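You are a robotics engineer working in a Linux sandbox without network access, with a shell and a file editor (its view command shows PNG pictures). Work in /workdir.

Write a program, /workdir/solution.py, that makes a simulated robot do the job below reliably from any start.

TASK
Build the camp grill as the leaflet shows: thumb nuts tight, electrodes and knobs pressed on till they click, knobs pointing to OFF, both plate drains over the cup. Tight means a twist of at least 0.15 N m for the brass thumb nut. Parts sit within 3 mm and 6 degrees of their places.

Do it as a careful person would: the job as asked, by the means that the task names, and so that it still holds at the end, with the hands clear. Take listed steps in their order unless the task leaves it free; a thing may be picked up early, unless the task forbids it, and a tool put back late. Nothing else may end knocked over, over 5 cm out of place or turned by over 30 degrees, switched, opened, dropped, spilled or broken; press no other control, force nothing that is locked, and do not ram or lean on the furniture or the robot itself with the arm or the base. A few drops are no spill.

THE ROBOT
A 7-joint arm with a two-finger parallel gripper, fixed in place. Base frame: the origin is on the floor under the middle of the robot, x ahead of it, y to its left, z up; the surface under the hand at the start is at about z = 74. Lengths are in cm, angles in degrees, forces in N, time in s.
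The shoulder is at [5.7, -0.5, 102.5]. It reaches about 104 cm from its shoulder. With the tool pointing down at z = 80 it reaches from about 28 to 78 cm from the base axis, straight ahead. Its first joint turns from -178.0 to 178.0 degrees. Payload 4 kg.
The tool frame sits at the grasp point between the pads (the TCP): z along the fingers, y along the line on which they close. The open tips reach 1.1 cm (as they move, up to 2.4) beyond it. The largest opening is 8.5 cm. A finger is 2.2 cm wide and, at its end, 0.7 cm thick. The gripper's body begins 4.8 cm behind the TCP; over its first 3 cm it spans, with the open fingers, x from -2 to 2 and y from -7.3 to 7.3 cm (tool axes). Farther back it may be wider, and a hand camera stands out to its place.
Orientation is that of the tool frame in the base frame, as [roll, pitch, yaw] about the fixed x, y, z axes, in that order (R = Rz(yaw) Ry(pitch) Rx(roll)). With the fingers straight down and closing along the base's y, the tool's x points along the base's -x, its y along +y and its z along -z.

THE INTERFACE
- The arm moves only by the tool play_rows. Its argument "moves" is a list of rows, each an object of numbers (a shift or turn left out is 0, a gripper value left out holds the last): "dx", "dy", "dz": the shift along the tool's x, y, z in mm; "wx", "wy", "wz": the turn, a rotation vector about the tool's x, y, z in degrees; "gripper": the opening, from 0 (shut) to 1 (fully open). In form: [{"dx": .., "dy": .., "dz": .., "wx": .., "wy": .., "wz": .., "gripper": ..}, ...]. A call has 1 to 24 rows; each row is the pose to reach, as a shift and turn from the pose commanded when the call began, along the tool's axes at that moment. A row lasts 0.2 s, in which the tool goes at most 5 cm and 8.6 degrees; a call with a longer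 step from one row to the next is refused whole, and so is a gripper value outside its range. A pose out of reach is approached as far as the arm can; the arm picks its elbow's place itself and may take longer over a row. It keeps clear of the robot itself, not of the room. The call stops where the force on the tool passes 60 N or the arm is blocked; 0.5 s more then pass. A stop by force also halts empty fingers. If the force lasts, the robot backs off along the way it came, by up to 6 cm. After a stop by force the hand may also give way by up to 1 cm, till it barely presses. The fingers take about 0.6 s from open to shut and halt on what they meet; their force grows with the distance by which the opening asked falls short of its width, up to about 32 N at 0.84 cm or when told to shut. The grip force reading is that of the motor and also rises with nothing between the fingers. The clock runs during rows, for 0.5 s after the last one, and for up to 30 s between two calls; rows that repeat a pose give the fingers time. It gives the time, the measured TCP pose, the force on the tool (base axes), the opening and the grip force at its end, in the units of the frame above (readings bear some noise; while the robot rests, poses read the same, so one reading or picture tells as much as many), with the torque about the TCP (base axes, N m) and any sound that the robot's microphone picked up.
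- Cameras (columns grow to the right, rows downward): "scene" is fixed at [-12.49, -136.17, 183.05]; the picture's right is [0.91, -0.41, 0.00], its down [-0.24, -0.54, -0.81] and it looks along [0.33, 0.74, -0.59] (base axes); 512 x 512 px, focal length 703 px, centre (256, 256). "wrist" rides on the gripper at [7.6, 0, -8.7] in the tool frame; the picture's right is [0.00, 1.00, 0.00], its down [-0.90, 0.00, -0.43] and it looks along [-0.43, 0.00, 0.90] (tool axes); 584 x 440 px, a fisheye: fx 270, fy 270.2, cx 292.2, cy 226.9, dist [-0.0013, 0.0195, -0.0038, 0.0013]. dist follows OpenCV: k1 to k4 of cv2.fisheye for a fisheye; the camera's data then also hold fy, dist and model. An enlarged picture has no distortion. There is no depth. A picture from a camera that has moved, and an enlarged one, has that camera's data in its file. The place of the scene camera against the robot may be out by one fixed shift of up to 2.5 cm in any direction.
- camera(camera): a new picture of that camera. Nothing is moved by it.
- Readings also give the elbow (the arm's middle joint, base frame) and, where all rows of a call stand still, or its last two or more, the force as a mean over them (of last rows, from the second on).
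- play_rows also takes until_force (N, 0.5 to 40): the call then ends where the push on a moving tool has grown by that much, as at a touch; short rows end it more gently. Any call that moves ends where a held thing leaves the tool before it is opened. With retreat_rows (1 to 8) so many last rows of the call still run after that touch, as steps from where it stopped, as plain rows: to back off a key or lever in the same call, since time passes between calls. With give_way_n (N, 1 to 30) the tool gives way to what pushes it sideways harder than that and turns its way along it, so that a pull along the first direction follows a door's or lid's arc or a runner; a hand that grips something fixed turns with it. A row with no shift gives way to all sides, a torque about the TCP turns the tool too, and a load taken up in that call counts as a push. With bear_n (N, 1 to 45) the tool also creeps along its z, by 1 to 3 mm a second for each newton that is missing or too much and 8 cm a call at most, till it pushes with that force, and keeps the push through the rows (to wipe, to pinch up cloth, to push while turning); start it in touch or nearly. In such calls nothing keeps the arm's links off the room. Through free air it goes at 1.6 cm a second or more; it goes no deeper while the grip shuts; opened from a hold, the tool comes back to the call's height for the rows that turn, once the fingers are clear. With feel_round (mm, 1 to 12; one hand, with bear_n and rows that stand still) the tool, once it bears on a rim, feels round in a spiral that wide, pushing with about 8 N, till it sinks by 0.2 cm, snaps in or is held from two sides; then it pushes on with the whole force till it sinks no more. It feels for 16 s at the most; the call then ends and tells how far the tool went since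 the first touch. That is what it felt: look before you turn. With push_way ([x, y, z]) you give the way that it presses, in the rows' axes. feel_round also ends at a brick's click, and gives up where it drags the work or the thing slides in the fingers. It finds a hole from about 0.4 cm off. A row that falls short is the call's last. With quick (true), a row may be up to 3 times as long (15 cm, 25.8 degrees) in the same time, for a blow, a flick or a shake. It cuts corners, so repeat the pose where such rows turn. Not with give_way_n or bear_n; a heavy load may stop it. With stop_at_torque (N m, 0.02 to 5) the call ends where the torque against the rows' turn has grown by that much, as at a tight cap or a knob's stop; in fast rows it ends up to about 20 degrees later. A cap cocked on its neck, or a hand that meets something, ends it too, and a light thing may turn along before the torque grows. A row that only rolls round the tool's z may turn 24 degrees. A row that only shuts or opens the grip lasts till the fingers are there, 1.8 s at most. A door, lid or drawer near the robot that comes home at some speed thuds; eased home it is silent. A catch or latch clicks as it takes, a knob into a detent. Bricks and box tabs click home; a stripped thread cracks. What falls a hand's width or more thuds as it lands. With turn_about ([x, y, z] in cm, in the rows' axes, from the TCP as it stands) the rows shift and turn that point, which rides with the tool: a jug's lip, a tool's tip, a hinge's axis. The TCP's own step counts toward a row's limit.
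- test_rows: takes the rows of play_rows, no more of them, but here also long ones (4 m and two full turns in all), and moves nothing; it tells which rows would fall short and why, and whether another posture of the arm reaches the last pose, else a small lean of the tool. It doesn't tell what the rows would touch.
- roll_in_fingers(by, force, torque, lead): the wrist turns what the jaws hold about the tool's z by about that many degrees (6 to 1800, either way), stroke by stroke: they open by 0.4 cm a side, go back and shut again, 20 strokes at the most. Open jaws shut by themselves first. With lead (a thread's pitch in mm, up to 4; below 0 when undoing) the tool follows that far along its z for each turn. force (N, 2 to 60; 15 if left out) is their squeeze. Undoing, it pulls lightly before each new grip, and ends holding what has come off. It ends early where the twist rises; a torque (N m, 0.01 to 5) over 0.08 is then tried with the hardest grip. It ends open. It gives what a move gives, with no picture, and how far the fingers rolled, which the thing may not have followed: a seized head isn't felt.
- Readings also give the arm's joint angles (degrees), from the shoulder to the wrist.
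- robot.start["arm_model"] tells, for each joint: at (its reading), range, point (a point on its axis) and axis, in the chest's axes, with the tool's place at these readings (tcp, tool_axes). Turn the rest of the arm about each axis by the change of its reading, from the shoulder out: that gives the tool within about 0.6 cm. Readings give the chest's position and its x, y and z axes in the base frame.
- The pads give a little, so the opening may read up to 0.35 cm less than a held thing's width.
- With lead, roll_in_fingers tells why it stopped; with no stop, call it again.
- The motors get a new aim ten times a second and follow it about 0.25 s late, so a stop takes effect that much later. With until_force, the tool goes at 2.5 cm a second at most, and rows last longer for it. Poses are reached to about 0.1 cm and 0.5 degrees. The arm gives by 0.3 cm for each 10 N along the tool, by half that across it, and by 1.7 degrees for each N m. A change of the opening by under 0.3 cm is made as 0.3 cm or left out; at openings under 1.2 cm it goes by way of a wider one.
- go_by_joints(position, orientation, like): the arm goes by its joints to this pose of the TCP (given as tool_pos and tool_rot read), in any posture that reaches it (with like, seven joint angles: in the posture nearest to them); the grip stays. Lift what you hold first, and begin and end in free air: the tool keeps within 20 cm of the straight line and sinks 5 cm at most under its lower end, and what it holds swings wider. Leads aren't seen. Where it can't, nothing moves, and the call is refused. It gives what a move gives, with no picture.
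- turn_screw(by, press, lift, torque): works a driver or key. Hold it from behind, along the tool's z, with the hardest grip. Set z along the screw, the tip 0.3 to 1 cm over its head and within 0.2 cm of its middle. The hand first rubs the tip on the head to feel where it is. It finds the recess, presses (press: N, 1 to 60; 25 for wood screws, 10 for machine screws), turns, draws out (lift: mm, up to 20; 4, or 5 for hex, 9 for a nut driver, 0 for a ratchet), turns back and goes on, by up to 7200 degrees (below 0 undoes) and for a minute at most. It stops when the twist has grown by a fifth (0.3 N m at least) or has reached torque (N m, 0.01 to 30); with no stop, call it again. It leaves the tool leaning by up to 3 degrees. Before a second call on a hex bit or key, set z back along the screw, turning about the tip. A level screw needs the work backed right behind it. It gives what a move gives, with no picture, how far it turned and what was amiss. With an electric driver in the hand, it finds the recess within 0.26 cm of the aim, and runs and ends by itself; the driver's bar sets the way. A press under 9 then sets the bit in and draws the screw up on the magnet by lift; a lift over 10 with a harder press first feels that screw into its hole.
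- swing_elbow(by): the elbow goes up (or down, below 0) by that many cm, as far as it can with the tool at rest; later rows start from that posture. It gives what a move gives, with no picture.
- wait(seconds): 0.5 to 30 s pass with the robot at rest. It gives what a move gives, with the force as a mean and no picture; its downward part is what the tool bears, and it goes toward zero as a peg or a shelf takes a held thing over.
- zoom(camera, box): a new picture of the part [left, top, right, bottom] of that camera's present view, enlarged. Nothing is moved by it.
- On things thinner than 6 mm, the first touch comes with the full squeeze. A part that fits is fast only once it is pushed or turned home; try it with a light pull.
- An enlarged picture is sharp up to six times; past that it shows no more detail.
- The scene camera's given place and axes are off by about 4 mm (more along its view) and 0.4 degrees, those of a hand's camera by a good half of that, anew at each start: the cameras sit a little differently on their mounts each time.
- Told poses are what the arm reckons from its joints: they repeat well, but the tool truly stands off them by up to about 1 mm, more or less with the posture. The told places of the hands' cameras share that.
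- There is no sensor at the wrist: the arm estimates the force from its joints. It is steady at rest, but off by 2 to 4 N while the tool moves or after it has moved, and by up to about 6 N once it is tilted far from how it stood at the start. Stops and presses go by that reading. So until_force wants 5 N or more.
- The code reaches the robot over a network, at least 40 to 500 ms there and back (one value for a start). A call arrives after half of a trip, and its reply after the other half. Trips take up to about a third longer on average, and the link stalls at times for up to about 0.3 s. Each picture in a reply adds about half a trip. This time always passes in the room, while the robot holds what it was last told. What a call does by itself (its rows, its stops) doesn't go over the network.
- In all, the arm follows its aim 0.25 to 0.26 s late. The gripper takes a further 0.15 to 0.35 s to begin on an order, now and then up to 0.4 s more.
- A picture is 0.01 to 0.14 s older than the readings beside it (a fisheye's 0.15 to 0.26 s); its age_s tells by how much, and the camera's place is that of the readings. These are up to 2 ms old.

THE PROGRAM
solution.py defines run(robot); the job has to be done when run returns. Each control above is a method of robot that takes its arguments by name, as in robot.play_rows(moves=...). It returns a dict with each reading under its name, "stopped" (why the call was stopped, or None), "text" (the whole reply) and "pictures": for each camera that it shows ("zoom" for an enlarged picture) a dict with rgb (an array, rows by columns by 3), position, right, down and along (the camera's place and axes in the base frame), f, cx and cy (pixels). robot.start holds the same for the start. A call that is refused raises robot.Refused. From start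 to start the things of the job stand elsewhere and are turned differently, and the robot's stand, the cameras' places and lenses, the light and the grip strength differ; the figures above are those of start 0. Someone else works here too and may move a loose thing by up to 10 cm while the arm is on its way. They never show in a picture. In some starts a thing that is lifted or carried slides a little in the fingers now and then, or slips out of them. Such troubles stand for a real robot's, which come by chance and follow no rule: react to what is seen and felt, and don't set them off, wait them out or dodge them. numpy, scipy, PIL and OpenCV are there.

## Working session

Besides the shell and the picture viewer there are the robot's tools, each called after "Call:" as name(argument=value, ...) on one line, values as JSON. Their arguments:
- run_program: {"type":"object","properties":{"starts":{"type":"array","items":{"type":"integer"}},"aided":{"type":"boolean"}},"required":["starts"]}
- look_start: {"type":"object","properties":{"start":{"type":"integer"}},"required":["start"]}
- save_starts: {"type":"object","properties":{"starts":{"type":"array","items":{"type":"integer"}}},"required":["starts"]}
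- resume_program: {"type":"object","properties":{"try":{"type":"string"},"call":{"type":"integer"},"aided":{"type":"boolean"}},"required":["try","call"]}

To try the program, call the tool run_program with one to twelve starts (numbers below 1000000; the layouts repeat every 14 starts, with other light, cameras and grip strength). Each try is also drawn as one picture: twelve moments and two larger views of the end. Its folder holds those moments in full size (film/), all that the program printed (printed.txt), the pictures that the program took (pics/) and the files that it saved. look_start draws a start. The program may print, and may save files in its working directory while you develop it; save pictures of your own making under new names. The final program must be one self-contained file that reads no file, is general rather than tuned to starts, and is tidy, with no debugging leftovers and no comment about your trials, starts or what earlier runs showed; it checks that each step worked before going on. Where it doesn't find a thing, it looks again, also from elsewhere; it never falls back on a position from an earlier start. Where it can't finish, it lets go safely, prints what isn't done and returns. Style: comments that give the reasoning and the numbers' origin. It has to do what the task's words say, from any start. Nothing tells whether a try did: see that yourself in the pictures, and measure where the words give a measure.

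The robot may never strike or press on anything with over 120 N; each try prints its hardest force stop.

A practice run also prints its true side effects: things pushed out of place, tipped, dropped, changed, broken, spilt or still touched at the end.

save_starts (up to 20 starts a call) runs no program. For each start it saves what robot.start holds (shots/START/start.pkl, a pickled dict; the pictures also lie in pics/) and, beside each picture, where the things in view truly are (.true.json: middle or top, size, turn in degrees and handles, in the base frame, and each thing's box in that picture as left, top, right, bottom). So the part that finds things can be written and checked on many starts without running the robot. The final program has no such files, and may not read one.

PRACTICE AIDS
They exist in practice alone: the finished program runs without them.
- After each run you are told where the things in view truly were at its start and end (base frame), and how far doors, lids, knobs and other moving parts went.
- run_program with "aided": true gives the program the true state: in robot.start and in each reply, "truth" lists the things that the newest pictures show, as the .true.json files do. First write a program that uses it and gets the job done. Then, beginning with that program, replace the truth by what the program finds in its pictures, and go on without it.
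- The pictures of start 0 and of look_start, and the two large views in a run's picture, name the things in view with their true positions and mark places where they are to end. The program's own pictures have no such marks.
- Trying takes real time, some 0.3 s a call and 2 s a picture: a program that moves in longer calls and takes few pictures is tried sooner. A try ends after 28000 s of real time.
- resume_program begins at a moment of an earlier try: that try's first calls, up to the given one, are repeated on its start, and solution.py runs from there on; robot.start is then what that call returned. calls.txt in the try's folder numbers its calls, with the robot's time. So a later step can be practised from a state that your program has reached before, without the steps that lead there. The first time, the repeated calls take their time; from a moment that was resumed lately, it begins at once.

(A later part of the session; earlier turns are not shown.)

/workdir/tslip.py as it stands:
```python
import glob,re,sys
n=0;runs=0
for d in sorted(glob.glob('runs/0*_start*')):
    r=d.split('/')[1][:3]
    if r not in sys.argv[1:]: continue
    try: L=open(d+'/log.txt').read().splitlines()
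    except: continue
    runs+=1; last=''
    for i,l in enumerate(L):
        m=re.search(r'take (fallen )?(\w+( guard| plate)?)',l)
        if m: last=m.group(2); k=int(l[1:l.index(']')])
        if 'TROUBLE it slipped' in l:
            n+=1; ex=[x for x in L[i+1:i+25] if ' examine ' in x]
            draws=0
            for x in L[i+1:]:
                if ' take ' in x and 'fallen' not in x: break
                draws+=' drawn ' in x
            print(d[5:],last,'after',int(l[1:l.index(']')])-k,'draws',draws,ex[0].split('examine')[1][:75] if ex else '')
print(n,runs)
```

```bash
cd /workdir && python3 anom.py 049 2>&1 | cut -c1-220 | head -80; python3 tslip.py 049 | cut -c1-200 | head -60
```

```text
049_start100 [374] check flat plate (-0.25 -0.00 0.07) (-0.25 -1.76 0.08) 0.67; [416] check back guard (0.07 -0.02 0.07) (-3.91 0.20 0.02) 0.86; [468] check side guard (0.14 0.19 0.05) (4.62 0.05 -0.19) 0.86; [477]sight 
049_start101 [46] TROUBLE the hand cannot get at the burner; [76]insp nut 0.38; [278]sight electrode 0.08 0.11 0.43; [476] check back guard (0.07 -0.10 -0.04) (-4.80 0.20 -0.10) 0.77
049_start90 [401]rim cup 1.17; [407]rim cup 1.12; [411]nudge cup; [413]rim cup 1.1; [417]nudge cup; [443] check flat plate (-0.25 0.11 0.20) (0.40 -0.02 0.02) 0.59; [488]sight back -0.11 0.06 0.41; [488] check back guard
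049_start91 [234] TROUBLE the fingers missed the electrode; [242] TROUBLE the electrode is not where it was; [357]rim tent 0.46; [449]rim cup 1.23; [455]rim cup 1.11; [459]nudge cup; [461]rim cup 1.13; [465]nudge cup; [4
049_start92 [457]rim back 2.2; [463]rim back 2.17; [467]nudge back; [469]rim back 2.13; [473]nudge back; [475]rim back 2.19; [479]nudge back; [481]rim back 2.24; [485]nudge back; [487]rim back 2.19; [491]nudge back; [500
049_start93 [309]insp tent 0.05; [309] TROUBLE the tent is not where it was; [317] TROUBLE the tent is not where it was; [433] check flat plate (-0.23 0.03 0.14) (-0.01 -1.45 -0.27) 0.63; [453] check ribbed plate (0.18 -
049_start94 [419] check flat plate (-0.22 0.04 0.12) (0.09 -0.76 -0.02) 0.66; [516] check side guard (0.03 0.20 0.03) (4.72 0.05 0.01) 0.78
049_start95 [70]insp nut 0.38; [72]insp nut 0.38; [80]sight nut -0.01 -0.01 0.42; [338]sight tent -0.0 -0.02 0.41; [433]sight cup -0.02 0.02 0.43; [456]sight ribbed 0.03 -0.01 0.4; [459]rim ribbed 0.81; [465]rim ribbed 0
049_start96 [46] TROUBLE the hand cannot get at the burner; [403]inhand flat [-0.15, -0.16, 0.67] 0.71; [406] TROUBLE it slipped out of the fingers; [445] check flat plate (-0.24 0.01 0.20) (-0.01 -1.39 -0.03) 0.72; [497
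049_start97 [297]sight electrode -0.06 0.05 0.41; [368] TROUBLE it slipped out of the fingers; [490]rim flat 0.43; [496]rim flat 0.5; [500]nudge flat; [502]rim flat 0.57; [506]nudge flat; [508]rim flat 0.56; [512]nudge f
049_start98 [435] check flat plate (-0.24 0.02 0.13) (-0.02 -1.49 -0.13) 0.70; [457] check back guard (0.10 -0.02 0.24) (-4.84 0.18 0.08) 0.84; [477] TROUBLE it slipped out of the fingers; [503] drawn 8.53 (33.28 59.98 7
049_start99 [16] refused (106.37 52.00 107.00 0.00 -25.00 0.00) 0 it fou; [17] refused (106.37 52.00 107.00 0.00 -25.00 0.00) 7 it fou; [18] refused (106.37 52.00 107.00 0.00 -25.00 0.00) 14 it fo; [445] check flat plate
049_start95 ribbed plate after 50 draws 0  ribbed plate 0.55 (46.46 20.60 82.11) (0.00 -0.03 -0.01) tilt 0.15
049_start96 flat plate after 17 draws 0  flat plate 1.37 (45.84 32.32 82.52) (0.01 0.03 -0.03) tilt 14.01
049_start97 knob after 9 draws 0  knob 2.05 (63.85 3.40 75.35) (0.02 0.00 -0.15) tilt 0.46
049_start98 side guard after 11 draws 8  side guard 1.02 (54.99 32.63 74.13) (0.00 0.00 -0.03) tilt 90.00
4 12
```

```bash
cd /workdir && cat src/a_geometry.py src/b_shapes.py
```

```text
"""Builds the camp grill from its kit, in the leaflet's order.

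The hand's camera surveys the table and is calibrated on the fire box. Each part is found by its colours, and its pose by fitting
a model of its edges to enlarged pictures. Before it goes in, the part in the fingers and its place are measured in one picture;
touch, the click of a catch, the nut's resistance and a last look tell that it is home. A part that slips or is moved is looked
for, turned the right way up if need be, and taken again.

Lengths are in cm, angles in degrees and forces in N; poses are 4 x 4 matrices in the robot's base frame.
"""
import collections
import functools
import itertools

import cv2
import numpy as np
from scipy.sparse import csr_matrix
from scipy.sparse.csgraph import dijkstra
from scipy.spatial import ConvexHull
from scipy.spatial.transform import Rotation

EX, EY, EZ = np.eye(3)


# ---------------------------------------------------------------- poses (4 x 4 matrices, cm and degrees)

def unit(v):
    v = np.asarray(v, float)
    return v / np.linalg.norm(v, axis=-1, keepdims=True).clip(1e-12)


def rot(axis, degrees):
    return cv2.Rodrigues(unit(axis) * np.radians(degrees))[0]


def rotvec(R):
    return Rotation.from_matrix(R[:3, :3]).as_rotvec(degrees=True)


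def pose(R=None, p=(0, 0, 0)):
    T = np.eye(4)
    if R is not None:
        T[:3, :3] = R
    T[:3, 3] = p
    return T


def flat_pose(x, y, z, yaw=0.0):
    return pose(rot(EZ, yaw), (x, y, z))


def inv(T):
    return pose(T[:3, :3].T, -T[:3, :3].T @ T[:3, 3])


def apply(T, points):
    return np.asarray(points, float) @ T[:3, :3].T + T[:3, 3]


def shifted(T, by):
    return pose(T[:3, :3], T[:3, 3] + by)


def turned(T, R, about):
    return pose(R @ T[:3, :3], about + R @ (T[:3, 3] - about))


def between(A, B, share):
    turn = Rotation.from_rotvec(share * rotvec(inv(A) @ B), degrees=True).as_matrix()
    return pose(A[:3, :3] @ turn, A[:3, 3] + share * (B - A)[:3, 3])


def near(A, B, cm, degrees):
    return np.linalg.norm((A - B)[:3, 3]) < cm and np.linalg.norm(rotvec(inv(A) @ B)) < degrees


def heading(v):
    return float(np.degrees(np.arctan2(v[1], v[0])))


def towards(degrees):
    return np.array([np.cos(np.radians(degrees)), np.sin(np.radians(degrees)), 0.0])


def wrap(degrees, period=360.0):
    return (degrees + period / 2) % period - period / 2


def angle(a, b):
    return float(np.degrees(np.arccos(np.clip(unit(a) @ unit(b), -1, 1))))


def align(a, b):
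    """The smallest rotation that takes direction a to direction b."""
    axis = np.cross(a, b)
    return rot(axis, angle(a, b)) if np.linalg.norm(axis) > 1e-9 else np.eye(3)


def upright(T):
    return pose(align(T[:3, 2], EZ) @ T[:3, :3], T[:3, 3])


def hand_down(camera_heading):
    """Tool axes with the fingers straight down and the camera on the side of this heading."""
    x = towards(camera_heading)
    return np.c_[x, np.cross(-EZ, x), -EZ]


# ---------------------------------------------------------------- shapes: unions of convex solids, with their edges

class Solid:
    """A convex body lofted through rings of points; each edge keeps the normals of its two faces."""

    def __init__(self, rings, drawn=True):
        self.rings = rings = np.asarray(rings, float)
        self.corners, self.drawn = rings.reshape(-1, 3), drawn
        self.middle = self.corners.mean(0)
        self.radius = np.linalg.norm(self.corners - self.middle, axis=1).max()
        self.planes = np.unique(ConvexHull(self.corners).equations.round(4), axis=0)
        following = np.roll(rings, -1, axis=1)
        sides = unit(np.cross(following[1:] - rings[:-1], rings[1:] - following[:-1]))
        outward = rings[:-1] + following[:-1] - 2 * rings[:-1].mean(1, keepdims=True)
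        sides *= np.sign((sides * outward).sum())
        cap = np.broadcast_to(unit(np.cross(rings[0] - rings[0].mean(0), following[0] - rings[0]).sum(0)), rings[:1].shape)
        cap = cap * np.sign(cap[0, 0] @ (rings[-1].mean(0) - rings[0].mean(0)))
        faces = np.concatenate([-cap, sides, cap])
        around = np.stack([rings, following, faces[:-1], faces[1:]], 2).reshape(-1, 4, 3)
        along = np.stack([rings[:-1], rings[1:], sides, np.roll(sides, 1, axis=1)], 2).reshape(-1, 4, 3)
        self.edges = np.concatenate([around, along]) if drawn else np.zeros((0, 4, 3))


def prism(outline, low, high, axes=(0, 1, 2), drawn=True):
    """An outline in two of the axes, drawn out along the third."""
    rings = np.zeros((2, len(outline), 3))
    rings[:, :, axes[:2]] = outline
    rings[:, :, axes[2]] = [[low], [high]]
    return Solid(rings, drawn)


def block(x0, x1, y0, y1, z0, z1, drawn=True):
    return prism([(x0, y0), (x1, y0), (x1, y1), (x0, y1)], z0, z1, drawn=drawn)


def circle(x, y, z, r, count=24):
    a = np.arange(count) * 2 * np.pi / count
    return np.c_[x + r * np.cos(a), y + r * np.sin(a), np.full(count, z)]


def lathe(profile, x=0.0, y=0.0, along_y=False, count=24, drawn=True):
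    """A convex profile of (radius, height) pairs turned about a z axis, or about the y axis."""
    rings = np.array([circle(x, y, z, r, count) for r, z in profile])
    return Solid(rings[:, :, [0, 2, 1]] if along_y else rings, drawn)


def mark(points, normal):
    """A closed line on a face, such as a hole's rim or a painted sign."""
    points = np.asarray(points, float)
    normal = np.broadcast_to(unit(normal), points.shape)
    return np.stack([points, np.roll(points, -1, axis=0), normal, normal], 1)


class Shape:
    SHARP = np.cos(np.radians(28))  # flatter creases only show where they are the outline

    def __init__(self, solids, marks=(), spacing=0.3):
        self.solids, self.spacing = solids, spacing
        self.corners = np.concatenate([s.corners for s in solids])
        self.middle = (self.corners.min(0) + self.corners.max(0)) / 2
        self.radius = np.linalg.norm(self.corners - self.middle, axis=1).max()
        edges = np.concatenate([s.edges for s in solids] + list(marks))
        sharp = (edges[:, 2] * edges[:, 3]).sum(1) < self.SHARP
        sharp[len(edges) - sum(len(m) for m in marks):] = True
        length = np.linalg.norm(edges[:, 1] - edges[:, 0], axis=1)
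        counts = np.maximum(1, np.round(length / spacing)).astype(int)
        index = np.repeat(np.arange(len(edges)), counts)
        part = np.concatenate([(np.arange(n) + 0.5) / n for n in counts])[:, None]
        edges = edges[index]
        self.points = edges[:, 0] * (1 - part) + edges[:, 1] * part
        self.tangents = unit(edges[:, 1] - edges[:, 0])
        self.normals = edges[:, 2:]
        self.sharp = sharp[index]
        self.weights = np.minimum(1.0, (length / counts / spacing)[index])

    def facing(self, eye):
        """Indices of the edge points that show as a line from this eye point, were nothing in front of them."""
        front = np.einsum('nij,nj->ni', self.normals, unit(eye - self.points)) > 0
        return np.flatnonzero((front[:, 0] != front[:, 1]) | (self.sharp & front[:, 0]))

    def hides(self, points, eye, grow=-0.015):
        """Which points have a solid between them and the eye (each ray is clipped by the solid's planes)."""
        hidden = np.zeros(len(points), bool)
        rays = eye - points
        lengths = (rays * rays).sum(1)
        for solid in self.solids:
            to_middle = solid.middle - points
            nearest = ((to_middle * rays).sum(1) / lengths).clip(0, 1)
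            miss = ((to_middle - nearest[:, None] * rays) ** 2).sum(1)
            test = np.flatnonzero((miss < (solid.radius + grow + 0.05) ** 2) & ~hidden)
            if len(test):
                height = points[test] @ solid.planes[:, :3].T + solid.planes[:, 3] - grow
                rate = rays[test] @ solid.planes[:, :3].T
                rate[np.abs(rate) < 1e-9] = 1e-9
                cross = -height / rate
                enter = np.where(rate < 0, cross, 0).max(1)
                leave = np.where(rate > 0, cross, 1).min(1)
                hidden[test] = enter < leave
        return hidden

    def gap(self, points):
        """A lower bound of each point's distance from the shape; below 0 inside."""
        return np.min([(points @ s.planes[:, :3].T + s.planes[:, 3]).max(1) for s in self.solids], axis=0)


# ---------------------------------------------------------------- pictures

class Picture:
    """A picture with its camera model. `told` is the camera's pose as reported, `mount` the error of that pose."""

    def __init__(self, data, mount=None):
        self.rgb = data.get('rgb')
        u, _, vt = np.linalg.svd(np.array([data['right'], data['down'], data['along']], float).T)
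        self.told = pose(u @ vt, data['position'])
        self.mount = np.eye(4) if mount is None else mount
        self.focal = np.array([data['f'], data.get('fy', data['f'])], float)
        self.centre = np.array([data['cx'], data['cy']], float) - 0.5
        self.dist = np.array(data['dist'], float) if data.get('model') == 'fisheye' else None
        self.blockers = []
        self._slopes = None

    @property
    def pose(self):
        return self.told @ self.mount

    @property
    def eye(self):
        return self.pose[:3, 3]

    def _bent(self, t):
        return t * (1 + np.polyval(self.dist[::-1], t * t) * t * t)

    def pixel(self, points):
        q = apply(inv(self.pose), points)
        if self.dist is None:
            return self.centre + self.focal * q[..., :2] / q[..., 2:].clip(1e-3)
        r = np.linalg.norm(q[..., :2], axis=-1, keepdims=True) + 1e-9
        return self.centre + self.focal * q[..., :2] / r * self._bent(np.arctan2(r, q[..., 2:]).clip(0, 1.6))

    def ray(self, pixels):
        xy = (np.asarray(pixels, float) - self.centre) / self.focal
        r = np.linalg.norm(xy, axis=-1, keepdims=True) + 1e-9
        t = np.arctan(r) if self.dist is None else r
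        for _ in range(0 if self.dist is None else 6):
            t = t * r / self._bent(t)
        return np.concatenate([np.sin(t) * xy / r, np.cos(t)], -1) @ self.pose[:3, :3].T

    def on_level(self, pixels, z):
        d = self.ray(pixels)
        return self.eye + d * (z - self.eye[2]) / d[..., 2:]

    def inside(self, pixels, margin=0):
        size = np.array(self.rgb.shape[1::-1])
        return ((pixels >= margin) & (pixels <= size - 1 - margin)).all(-1)

    def blocked(self, points):
        """Which points are behind the things known to stand in this picture: the hand, a held part, the box."""
        hidden = np.zeros(len(points), bool)
        for shape, T, grow in self.blockers:
            hidden |= shape.hides(apply(inv(T), points), apply(inv(T), self.eye), grow)
        return hidden

    @property
    def slopes(self):
        """Colour gradients. The square root lifts edges on the dark parts; the unit is the picture's own grain."""
        if self._slopes is None:
            image = cv2.GaussianBlur(np.sqrt(self.rgb.astype(np.float32) + 6), (0, 0), 0.9)
            gx, gy = (cv2.Sobel(image, cv2.CV_32F, *order, scale=1 / 8) for order in ((1, 0), (0, 1)))
            grain = np.median(np.sqrt((gx * gx + gy * gy).sum(2))[::4, ::4]) + 0.02
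            self._slopes = gx / grain, gy / grain
        return self._slopes


def sample(image, pixels):
    """Bilinear lookup at an array (rows, columns, 2) of pixel places."""
    pixels = pixels.astype(np.float32)
    return cv2.remap(image, pixels[..., 0], pixels[..., 1], cv2.INTER_LINEAR, borderMode=cv2.BORDER_REPLICATE)


# ---------------------------------------------------------------- fitting a shape's edges to pictures

class Edges:
    """The visible edge points of a posed shape in one picture, and the picture's edges found across them."""
    PEAKS = 5

    def __init__(self, shape, T, picture, reach, most=700, keep=None):
        eye = apply(inv(T), picture.eye)
        index = shape.facing(eye)
        if keep is not None:
            index = index[keep(shape.points[index])]
        index = index[picture.inside(picture.pixel(apply(T, shape.points[index])), 4)]
        index = index[~shape.hides(shape.points[index], eye)]
        index = index[~picture.blocked(apply(T, shape.points[index]))]
        if len(index) > most:
            index = index[np.linspace(0, len(index) - 1, most).astype(int)]
        points = apply(T, shape.points[index])
        pixels = picture.pixel(points)
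        # derivative[n, k]: how pixel n moves when its point moves along base axis k
        derivative = (picture.pixel(points[:, None] + 0.01 * np.eye(3)) - pixels[:, None]) / 0.01
        scale = np.linalg.norm(derivative, axis=(1, 2)) / np.sqrt(2)
        along = np.einsum('nk,nkc->nc', shape.tangents[index] @ T[:3, :3].T, derivative)
        self.weights = shape.weights[index] * np.minimum(1, 1.5 * np.linalg.norm(along, axis=1) / scale)
        along = unit(along)
        self.across = along[:, ::-1] * [1, -1]
        self.index, self.points, self.pixels, self.picture = index, points, pixels, picture
        self.pull = np.einsum('nkc,nc->nk', derivative, self.across)
        self.scale = float(np.median(scale)) if len(index) else 1.0
        self.reach = int(np.clip(reach * self.scale, 5, 70))
        self.offsets = self.strengths = np.zeros((0, self.PEAKS))
        self.profile = np.zeros((len(index), 2 * self.reach + 1), np.float32)
        if len(index):
            self._find_peaks(along)

    def _find_peaks(self, along):
        steps = np.arange(-self.reach, self.reach + 1)
        line = self.pixels[:, None] + steps[:, None] * self.across[:, None]
        gx, gy = (sum(sample(g, line + k * along[:, None]) for k in (-2, 0, 2)) / 3 for g in self.picture.slopes)
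        ax, ay = self.across[:, 0, None, None], self.across[:, 1, None, None]
        response = np.linalg.norm(gx * ax + gy * ay, axis=2)
        askew = np.linalg.norm(gx * ay - gy * ax, axis=2)
        value = np.maximum(0, response - 1.5 * askew) ** 2 * self.picture.inside(line)
        value = value / (value + 3.0 ** 2)  # an edge three times the grain counts half
        left, mid, right = response[:, :-2], response[:, 1:-1], response[:, 2:]
        peaks = np.where((mid > left) & (mid >= right), value[:, 1:-1], 0)
        self.profile[:, 1:-1] = peaks
        best = np.argsort(-peaks * (1 - 0.5 * np.abs(steps[1:-1]) / self.reach), axis=1)[:, :self.PEAKS]
        fine = 0.5 * (left - right) / np.minimum(left - 2 * mid + right, -1e-6)
        self.offsets = steps[1:-1][best] + np.take_along_axis(fine, best, 1).clip(-0.5, 0.5)
        self.strengths = np.take_along_axis(peaks, best, 1)

    def motion(self, pivot):
        """Pixels across each edge for a shift (cm) and a turn (degrees) of the shape about the pivot."""
        return np.c_[self.pull, np.radians(np.cross(self.points - pivot, self.pull))]

    def support(self, width=1.5):
        """For each point, how well an edge of the picture lies on it (0 to 1)."""
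        return (self.strengths * np.exp(-0.5 * (self.offsets / width) ** 2)).max(1, initial=0)


def best_guess(found, jacobians, spread, width, rng):
    """Random search, narrowed round by round, for the step that puts most model edges on picture edges."""
    tables = []
    for e in found:
        blur = max(1.0, width * e.scale)
        kernel = np.exp(-0.5 * (np.arange(-int(2 * blur), int(2 * blur) + 1) / blur) ** 2)
        padded = np.pad(e.profile, ((0, 0), (len(kernel) // 2,) * 2))
        table = np.max([k * padded[:, i:i + e.profile.shape[1]] for i, k in enumerate(kernel)], axis=0)
        table[:, [0, -1]] = 0
        tables.append(table * e.weights[:, None])
    total = sum(e.weights.sum() for e in found)
    elite = np.zeros((1, len(spread)))
    for size in (1.0, 0.35, 0.15, 0.07):
        tries = np.r_[elite, elite[rng.integers(len(elite), size=1200)] + rng.normal(size=(1200, len(spread))) * spread * size]
        score = -0.004 * total * ((tries / spread) ** 2).sum(1)
        for e, J, table in zip(found, jacobians, tables):
            column = np.rint(tries @ J.T + e.reach).astype(int).clip(0, 2 * e.reach)
            score += table[np.arange(len(J)), column].sum(1)
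        elite = tries[np.argsort(-score)[:25]]
    return elite[0]


def settle(found, jacobians, spread, step, so_far, widths=(3.0, 2.0, 1.5, 1.2, 1.2)):
    """Least squares with soft matches between model and picture edges; returns the step."""
    J = np.concatenate(jacobians)
    offsets, strengths, weights = (np.concatenate([getattr(e, k) for e in found]) for k in ('offsets', 'strengths', 'weights'))
    for width in widths:
        match = strengths * np.exp(-0.5 * ((offsets - (J @ step)[:, None]) / width) ** 2)
        # Neighbouring points share their errors, so each counts as a tenth of a measurement good to 1 px.
        match *= (0.1 * weights / (match.sum(1) + 0.1))[:, None]
        information = J.T @ (J * match.sum(1)[:, None]) + np.diag(spread ** -2.0)
        step = np.linalg.solve(information, J.T @ (match * offsets).sum(1) - so_far / spread ** 2)
    return step


def moved(T, twist, pivot):
    return shifted(turned(T, Rotation.from_rotvec(twist[3:], degrees=True).as_matrix(), pivot), twist[:3])


def support(found):
    total = sum(e.weights.sum() for e in found)
    return float(sum(e.support() @ e.weights for e in found) / (total + 10))


def fit(shape, T, pictures, freedom, pivot=None, keep=None):
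    """Moves a shape onto the pictures. Each row of freedom is a twist that it may be off by (one sigma).

    Returns the pose and the share of its visible edges that the pictures show.
    """
    freedom = np.asarray(freedom, float)
    pivot = apply(T, shape.middle) if pivot is None else pivot
    spread, so_far = np.ones(len(freedom)), np.zeros(len(freedom))
    slack = np.linalg.norm(freedom[:, :3], axis=1).max() + np.radians(np.linalg.norm(freedom[:, 3:], axis=1).max()) * shape.radius / 2
    rng = np.random.default_rng(0)
    for size in (1.0, 0.4, 0, 0):
        found = [Edges(shape, T, p, max(0.15, 2.2 * slack * size), 350 if size else 900, keep) for p in pictures]
        found = [e for e in found if len(e.index)]
        if not found:
            return T, 0.0
        jacobians = [e.motion(pivot) @ freedom.T for e in found]
        step = best_guess(found, jacobians, spread * size, 0.1 * slack * size, rng) if size else 0 * spread
        step = settle(found, jacobians, spread, step, so_far)
        so_far = so_far + step
        T = moved(T, step @ freedom, pivot)
        pivot = pivot + (step @ freedom)[:3]
    return T, support([Edges(shape, T, p, 0, 900, keep) for p in pictures])


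def on_table(shift, turn):
    """The freedom of a thing that rests on a level surface."""
    return np.diag([shift, shift, 0, 0, 0, turn])[[0, 1, 5]]


# ---------------------------------------------------------------- the kit, as measured in enlarged pictures
# The box's frame has its origin on the table under the box's middle, x to the right and y to the back.

BURNER_X, BURNER_Z, STUD_Y, STUD_TOP = 7.7, 4.0, 7.72, 5.4
SOCKET_X, SOCKET_Y, SOCKET_TOP = 3.0, 0.11, 3.63
STEM_X, STEM_Y, STEM_TOP, DECK_TOP = 9.2, -9.5, 7.18, 5.32
SADDLE_TOP, FENCE_TOP, RIM_TOP, RECESS_Y, RECESS_FLOOR = 4.4, 5.0, 7.5, -8.73, 3.4
SIDE_SLOT_X, SIDE_SLOT_Y, BACK_SLOT_Y, CLIP_FLOOR, CLIP_TOP = 16.06, 2.71, 12.26, 4.0, 6.0
TAB_HOLE_Y, BLOCK_HOLE_X, BLOCK_TOP, RACK_FLOOR, RACK_PITCH = 5.9, 2.2, 1.8, 0.6, 3.5
PORTS = [pose(rot(EY, side)) @ flat_pose(0, 0.7 * i - 4.95, 0.9) for i in range(12) for side in (-32, 32)]


def box_shape():
    solids = [block(-15.5, 15.5, -6.3, 11.7, 1.63, 2.13), block(-0.3, 0.3, -6.02, 11.42, 2.13, RIM_TOP),
              block(-15.5, 15.5, -6.3, -6.02, 2.13, RIM_TOP), block(-15.5, 15.5, 11.42, 11.7, 2.13, RIM_TOP),
              block(-2.9, 2.9, -10.75, -6.72, 1.63, RECESS_FLOOR), block(-2.9, 2.9, -12.3, -10.75, 1.63, 4.58),
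              block(-2.9, 2.9, -6.72, -6.3, 1.63, 4.58)]
    marks = []
    for s in (-1, 1):
        x = s * BURNER_X
        solids += [block(s * 15.22, s * 15.5, -6.3, 11.7, 2.13, RIM_TOP), block(s * 2.9, s * 15.5, -12.3, -6.3, 1.63, DECK_TOP),
                   lathe([(0.8, 2.13), (0.8, 3.85)], x, STUD_Y), lathe([(0.25, 3.85), (0.25, STUD_TOP)], x, STUD_Y, count=16),
                   lathe([(0.8, 2.13), (0.8, SOCKET_TOP)], s * SOCKET_X, SOCKET_Y)]
        solids.append(prism([(0.4 * towards(a))[:2] + (s * STEM_X, STEM_Y) for a in range(-45, 226, 27)], DECK_TOP, STEM_TOP))
        marks.append(mark(circle(s * SOCKET_X, SOCKET_Y, SOCKET_TOP, 0.39, 16), EZ))
        for inner, outer, end in ((-3.51, -4.85, -5.13), (3.73, 5.07, 5.35)):  # the saddles and their fences
            solids.append(block(x - 1, x + 1, inner, outer, 2.13, 3.12))
            for u in (-1, 1):
                solids += [block(x + u, x + u * 2.81, inner, outer, 2.13, SADDLE_TOP),
                           block(x + u * 2.52, x + u * 2.81, inner, end, SADDLE_TOP, FENCE_TOP),
                           block(x + u * 1.41, x + u * 2.52, outer, end, SADDLE_TOP, FENCE_TOP)]
        for a, b, end in ((-3.19, -1.42, -3.49), (8.61, 6.83, 8.91)):  # each clip has two cheeks and an end
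            solids += [block(s * 15.5, s * 15.82, a, b, 3, CLIP_TOP), block(s * 16.3, s * 16.57, a, b, 3, CLIP_TOP),
                       block(s * 15.5, s * 16.57, a, end, 3, CLIP_TOP)]
        solids += [block(s * 7.21, s * 9, 11.7, 12.02, 3, CLIP_TOP), block(s * 7.21, s * 9, 12.5, 12.77, 3, CLIP_TOP),
                   block(s * 9, s * 9.3, 11.7, 12.77, 3, CLIP_TOP)]
    return Shape(solids, marks, 0.25)


def burner_shape():
    tab = [(-1.1, 3.5), (1.1, 3.5), (1.1, 6.6), (0.6, 7.1), (-0.6, 7.1), (-1.1, 6.6)]
    solids = [lathe([(0.9, -7.15), (0.9, 3.3), (0.39, 4.1)], along_y=True), prism(tab, -0.2, 0.2)]
    marks = [mark(circle(0, TAB_HOLE_Y, s * 0.2, 0.365, 16), s * EZ) for s in (-1, 1)]
    marks += [mark(circle(0, 0, -6.25, 0.91)[:, [0, 2, 1]], circle(0, 0, 0, 1)[:, [0, 2, 1]])]  # the edge of the brass ring
    marks += [mark(apply(T, circle(0, 0, 0, 0.1, 6)), T[:3, 2]) for T in PORTS]
    return Shape(solids, marks, 0.15)


def plate_shape(drain_side):
    s = drain_side
    solids = [block(-7.55, 7.55, -8.27, 9.5, 0.8, 1.1), block(-7.55, 7.55, 9.15, 9.5, 1.1, 2.7),
              block(-7.55, -7.2, -8.27, 9.5, 1.1, 2.7), block(7.2, 7.55, -8.27, 9.5, 1.1, 2.7),
              block(-s * 7.55, s * 4.73, -8.27, -7.92, 1.1, 2.7), block(s * 4.92, s * 7.06, -9.46, -8.27, 0.8, 1.1)]
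    solids += [block(a * 7.25, a * 5.75, y, y - np.sign(y) * 1.5, 0, 0.8, drawn=False) for a in (-1, 1) for y in (-7.97, 9.2)]
    solids += [block(x - 0.27, x + 0.27, -5.9, 8.2, 1.1, 1.45) for x in 1.6 * (np.arange(8) - 3.5) if s < 0]
    return Shape(solids, (), 0.25)


def nut_shape():
    a = np.arange(36) * np.pi / 18
    rings = [np.c_[np.outer(1.08 + 0.14 * np.cos(6 * a) - less, [1, 1]) * np.c_[np.cos(a), np.sin(a)], np.full(36, z)]
             for less, z in ((0, 0.8), (0, 1.95))]
    return Shape([lathe([(0.75, 0), (0.75, 0.8)]), Solid(rings)], [mark(circle(0, 0, 1 + s, 0.335, 16), s * EZ) for s in (-1, 1)], 0.08)


def knob_shape():
    bar = [(-0.57, -1.63), (0.57, -1.63), (0.57, 1.08), (0, 1.75), (-0.57, 1.08)]
    return Shape([lathe([(1.91, 0), (1.91, 0.9), (1.5, 1.69)], count=32), prism(bar, 1.69, 2.75)],
                 [mark([(-0.3, 0.45, 2.75), (0.3, 0.45, 2.75), (0, 1.4, 2.75)], EZ), mark(circle(0, 0, 0, 0.38, 16), -EZ)], 0.1)


def tent_shape():
    skirt, roof = [(2.41, 0), (2.41, 1.08), (2.21, 0.95), (2.21, 0)], [(2.41, 1.08), (0, 2.15), (0, 1.93), (2.21, 0.95)]
    return Shape([prism(np.multiply(outline, (s, 1)), -4.85, 4.85, (0, 2, 1)) for outline in (skirt, roof) for s in (-1, 1)], (), 0.15)


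def cup_shape():
    walls = [block(s * 2.52, s * 2.8, -1.9, 1.9, 0.3, 3.6) for s in (-1, 1)] + \
            [block(-2.52, 2.52, s * 1.62, s * 1.9, 0.3, 3.6) for s in (-1, 1)]
    return Shape([block(-2.8, 2.8, -1.9, 1.9, 0, 0.3)] + walls, (), 0.15)


def guard_sheet(half, y=0.0, z=0.0):
    outline = np.array([(-half, 0), (half, 0), (half, 6.8), (half - 1.2, 8), (1.2 - half, 8), (-half, 6.8)])
    return prism(outline + (0, z), y - 0.15, y + 0.15, (0, 2, 1))


def guard_shape(half):
    """Seen edge on, only the short edges across the sheet tell where it ends, so they are given more weight."""
    sheet = guard_sheet(half)
    across = sheet.edges[np.abs(sheet.edges[:, 0, 1] - sheet.edges[:, 1, 1]) > 0.2]
    return Shape([sheet], [across] * 5, 0.2)


def rack_solids():
    spans = ((-4.82, -3.7), (-3.3, -0.2), (0.2, 3.3), (3.7, 4.82))
    return [block(-5.5, 5.5, -4.82, 4.82, 0, RACK_FLOOR)] + [block(s * 3.2, s * 4.8, a, b, RACK_FLOOR, 2.05) for s in (-1, 1) for a, b in spans]


SHAPES = {
    'box': box_shape(),
    'burner': burner_shape(),
    'nut': nut_shape(),
    'electrode': Shape([lathe([(0.24, -1.3), (0.32, -1.05), (0.32, 0)], count=16), lathe([(0.65, 0), (0.65, 1.7), (0.4, 2.0)]),
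                        lathe([(0.08, 2.0), (0.08, 2.8)], count=6)], (), 0.08),
    'tent': tent_shape(),
    'knob': knob_shape(),
    'cup': cup_shape(),
    'flat plate': plate_shape(1),
    'ribbed plate': plate_shape(-1),
    'back guard': guard_shape(8.9),
    'side guard': guard_shape(5.8),
    'rack': Shape(rack_solids(), (), 0.15),
    'full rack': Shape(rack_solids() + [guard_sheet(half, i * RACK_PITCH, RACK_FLOOR) for i, half in ((-1, 8.9), (0, 5.8), (1, 5.8))], (), 0.25),
    'block': Shape([block(-4.2, 4.2, -2, 2, 0, BLOCK_TOP)],
                   [mark(circle(s * BLOCK_HOLE_X, 0, BLOCK_TOP, 0.42, 16), EZ) for s in (-1, 1)], 0.15),
    'cradle': Shape([block(-5, 5, -6, 6, 0, 0.55)] + [block(a, b, y - 0.4, y + 0.4, 0.55, 1.38) for y in (-3, 3)
                                                      for a, b in ((-4.4, -3.47), (-1.55, 1.55), (3.47, 4.4))], (), 0.2),
    'table edge': Shape([block(-60, 60, 0, 5, -0.1, -0.05, drawn=False)], [mark([(-60, 0, 0), (60, 0, 0)], EZ)], 1.0),
    'leaflet': Shape([prism([(0, 0), (15.25, 26.4), (15.5, 26.25), (0.25, -0.15)], -20.9, 20.9, (1, 2, 0))], (), 1.0),
}


# ---------------------------------------------------------------- the hand (tool frame), from its pictures

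FULL_OPENING, PAD_HALF_WIDTH, PAD_LENGTH = 8.53, 1.1, 3.76


def tip(opening):
    """How far the pads reach beyond the TCP: they swing on links 5.7 cm long, and reach 1.1 cm when open."""
    return np.sqrt(5.715 ** 2 - (3.7 - (FULL_OPENING - opening) / 2) ** 2) - 3.256


def pads_shape(opening):
    """Each pad is a layer of rubber on a light metal plate."""
    end, half = tip(opening), opening / 2 + 0.01
    outline = [(-1.1, end - PAD_LENGTH), (1.1, end - PAD_LENGTH), (1.1, end - 0.35), (0.75, end), (-0.75, end), (-1.1, end - 0.35)]
    return Shape([prism(outline, s * (half + a), s * (half + b), (0, 2, 1)) for s in (-1, 1) for a, b in ((0, 0.156), (0.156, 0.665))], (), 0.08)


@functools.lru_cache(64)
def hand_shape(opening):
    """The palm and the fingers: all of the hand that its camera sees."""
    end, half = tip(opening), opening / 2
    solids = [block(-1.6, 1.6, -3.8, 3.8, -9, -4.8)]
    for s in (-1, 1):
        knuckle = [(half + 0.4, end - 3.6), (half + 1.9, end - 3.6), (half + 3.2, end - 5.2), (6.2 + 0.16 * half, -7), (6.2, -9.5), (0.5, -7)]
        solids += [block(-1.1, 1.1, s * half, s * (half + 0.7), end - PAD_LENGTH, end),
                   block(-0.75, 0.75, s * (half + 0.7), s * (half + 1.4), end - PAD_LENGTH, end - 0.6),
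                   prism(np.array(knuckle) * [s, 1], -1.5, 1.5, (1, 2, 0))]
    return Shape(solids, (), 1.0)


# Behind the fingers: the palm, the gripper's body, the wrist, a plug's housing, and two cameras.
WRIST = Shape([block(-2, 2, -3.8, 3.8, -9, -4.8), lathe([(3.8, -14), (3.8, -8.7)], count=12), lathe([(4.7, -36), (4.7, -14)], count=12),
               block(-5.3, -3.3, -1.6, 1.6, -12, -8.7), block(3.3, 7.7, -4.3, 4.3, -17, -14.5),
               prism([(3.3, -12), (9.8, -12), (9.8, -8), (8.6, -8), (3.3, -9.2)], -2.2, 2.2, (0, 2, 1))], (), 1.0)
```

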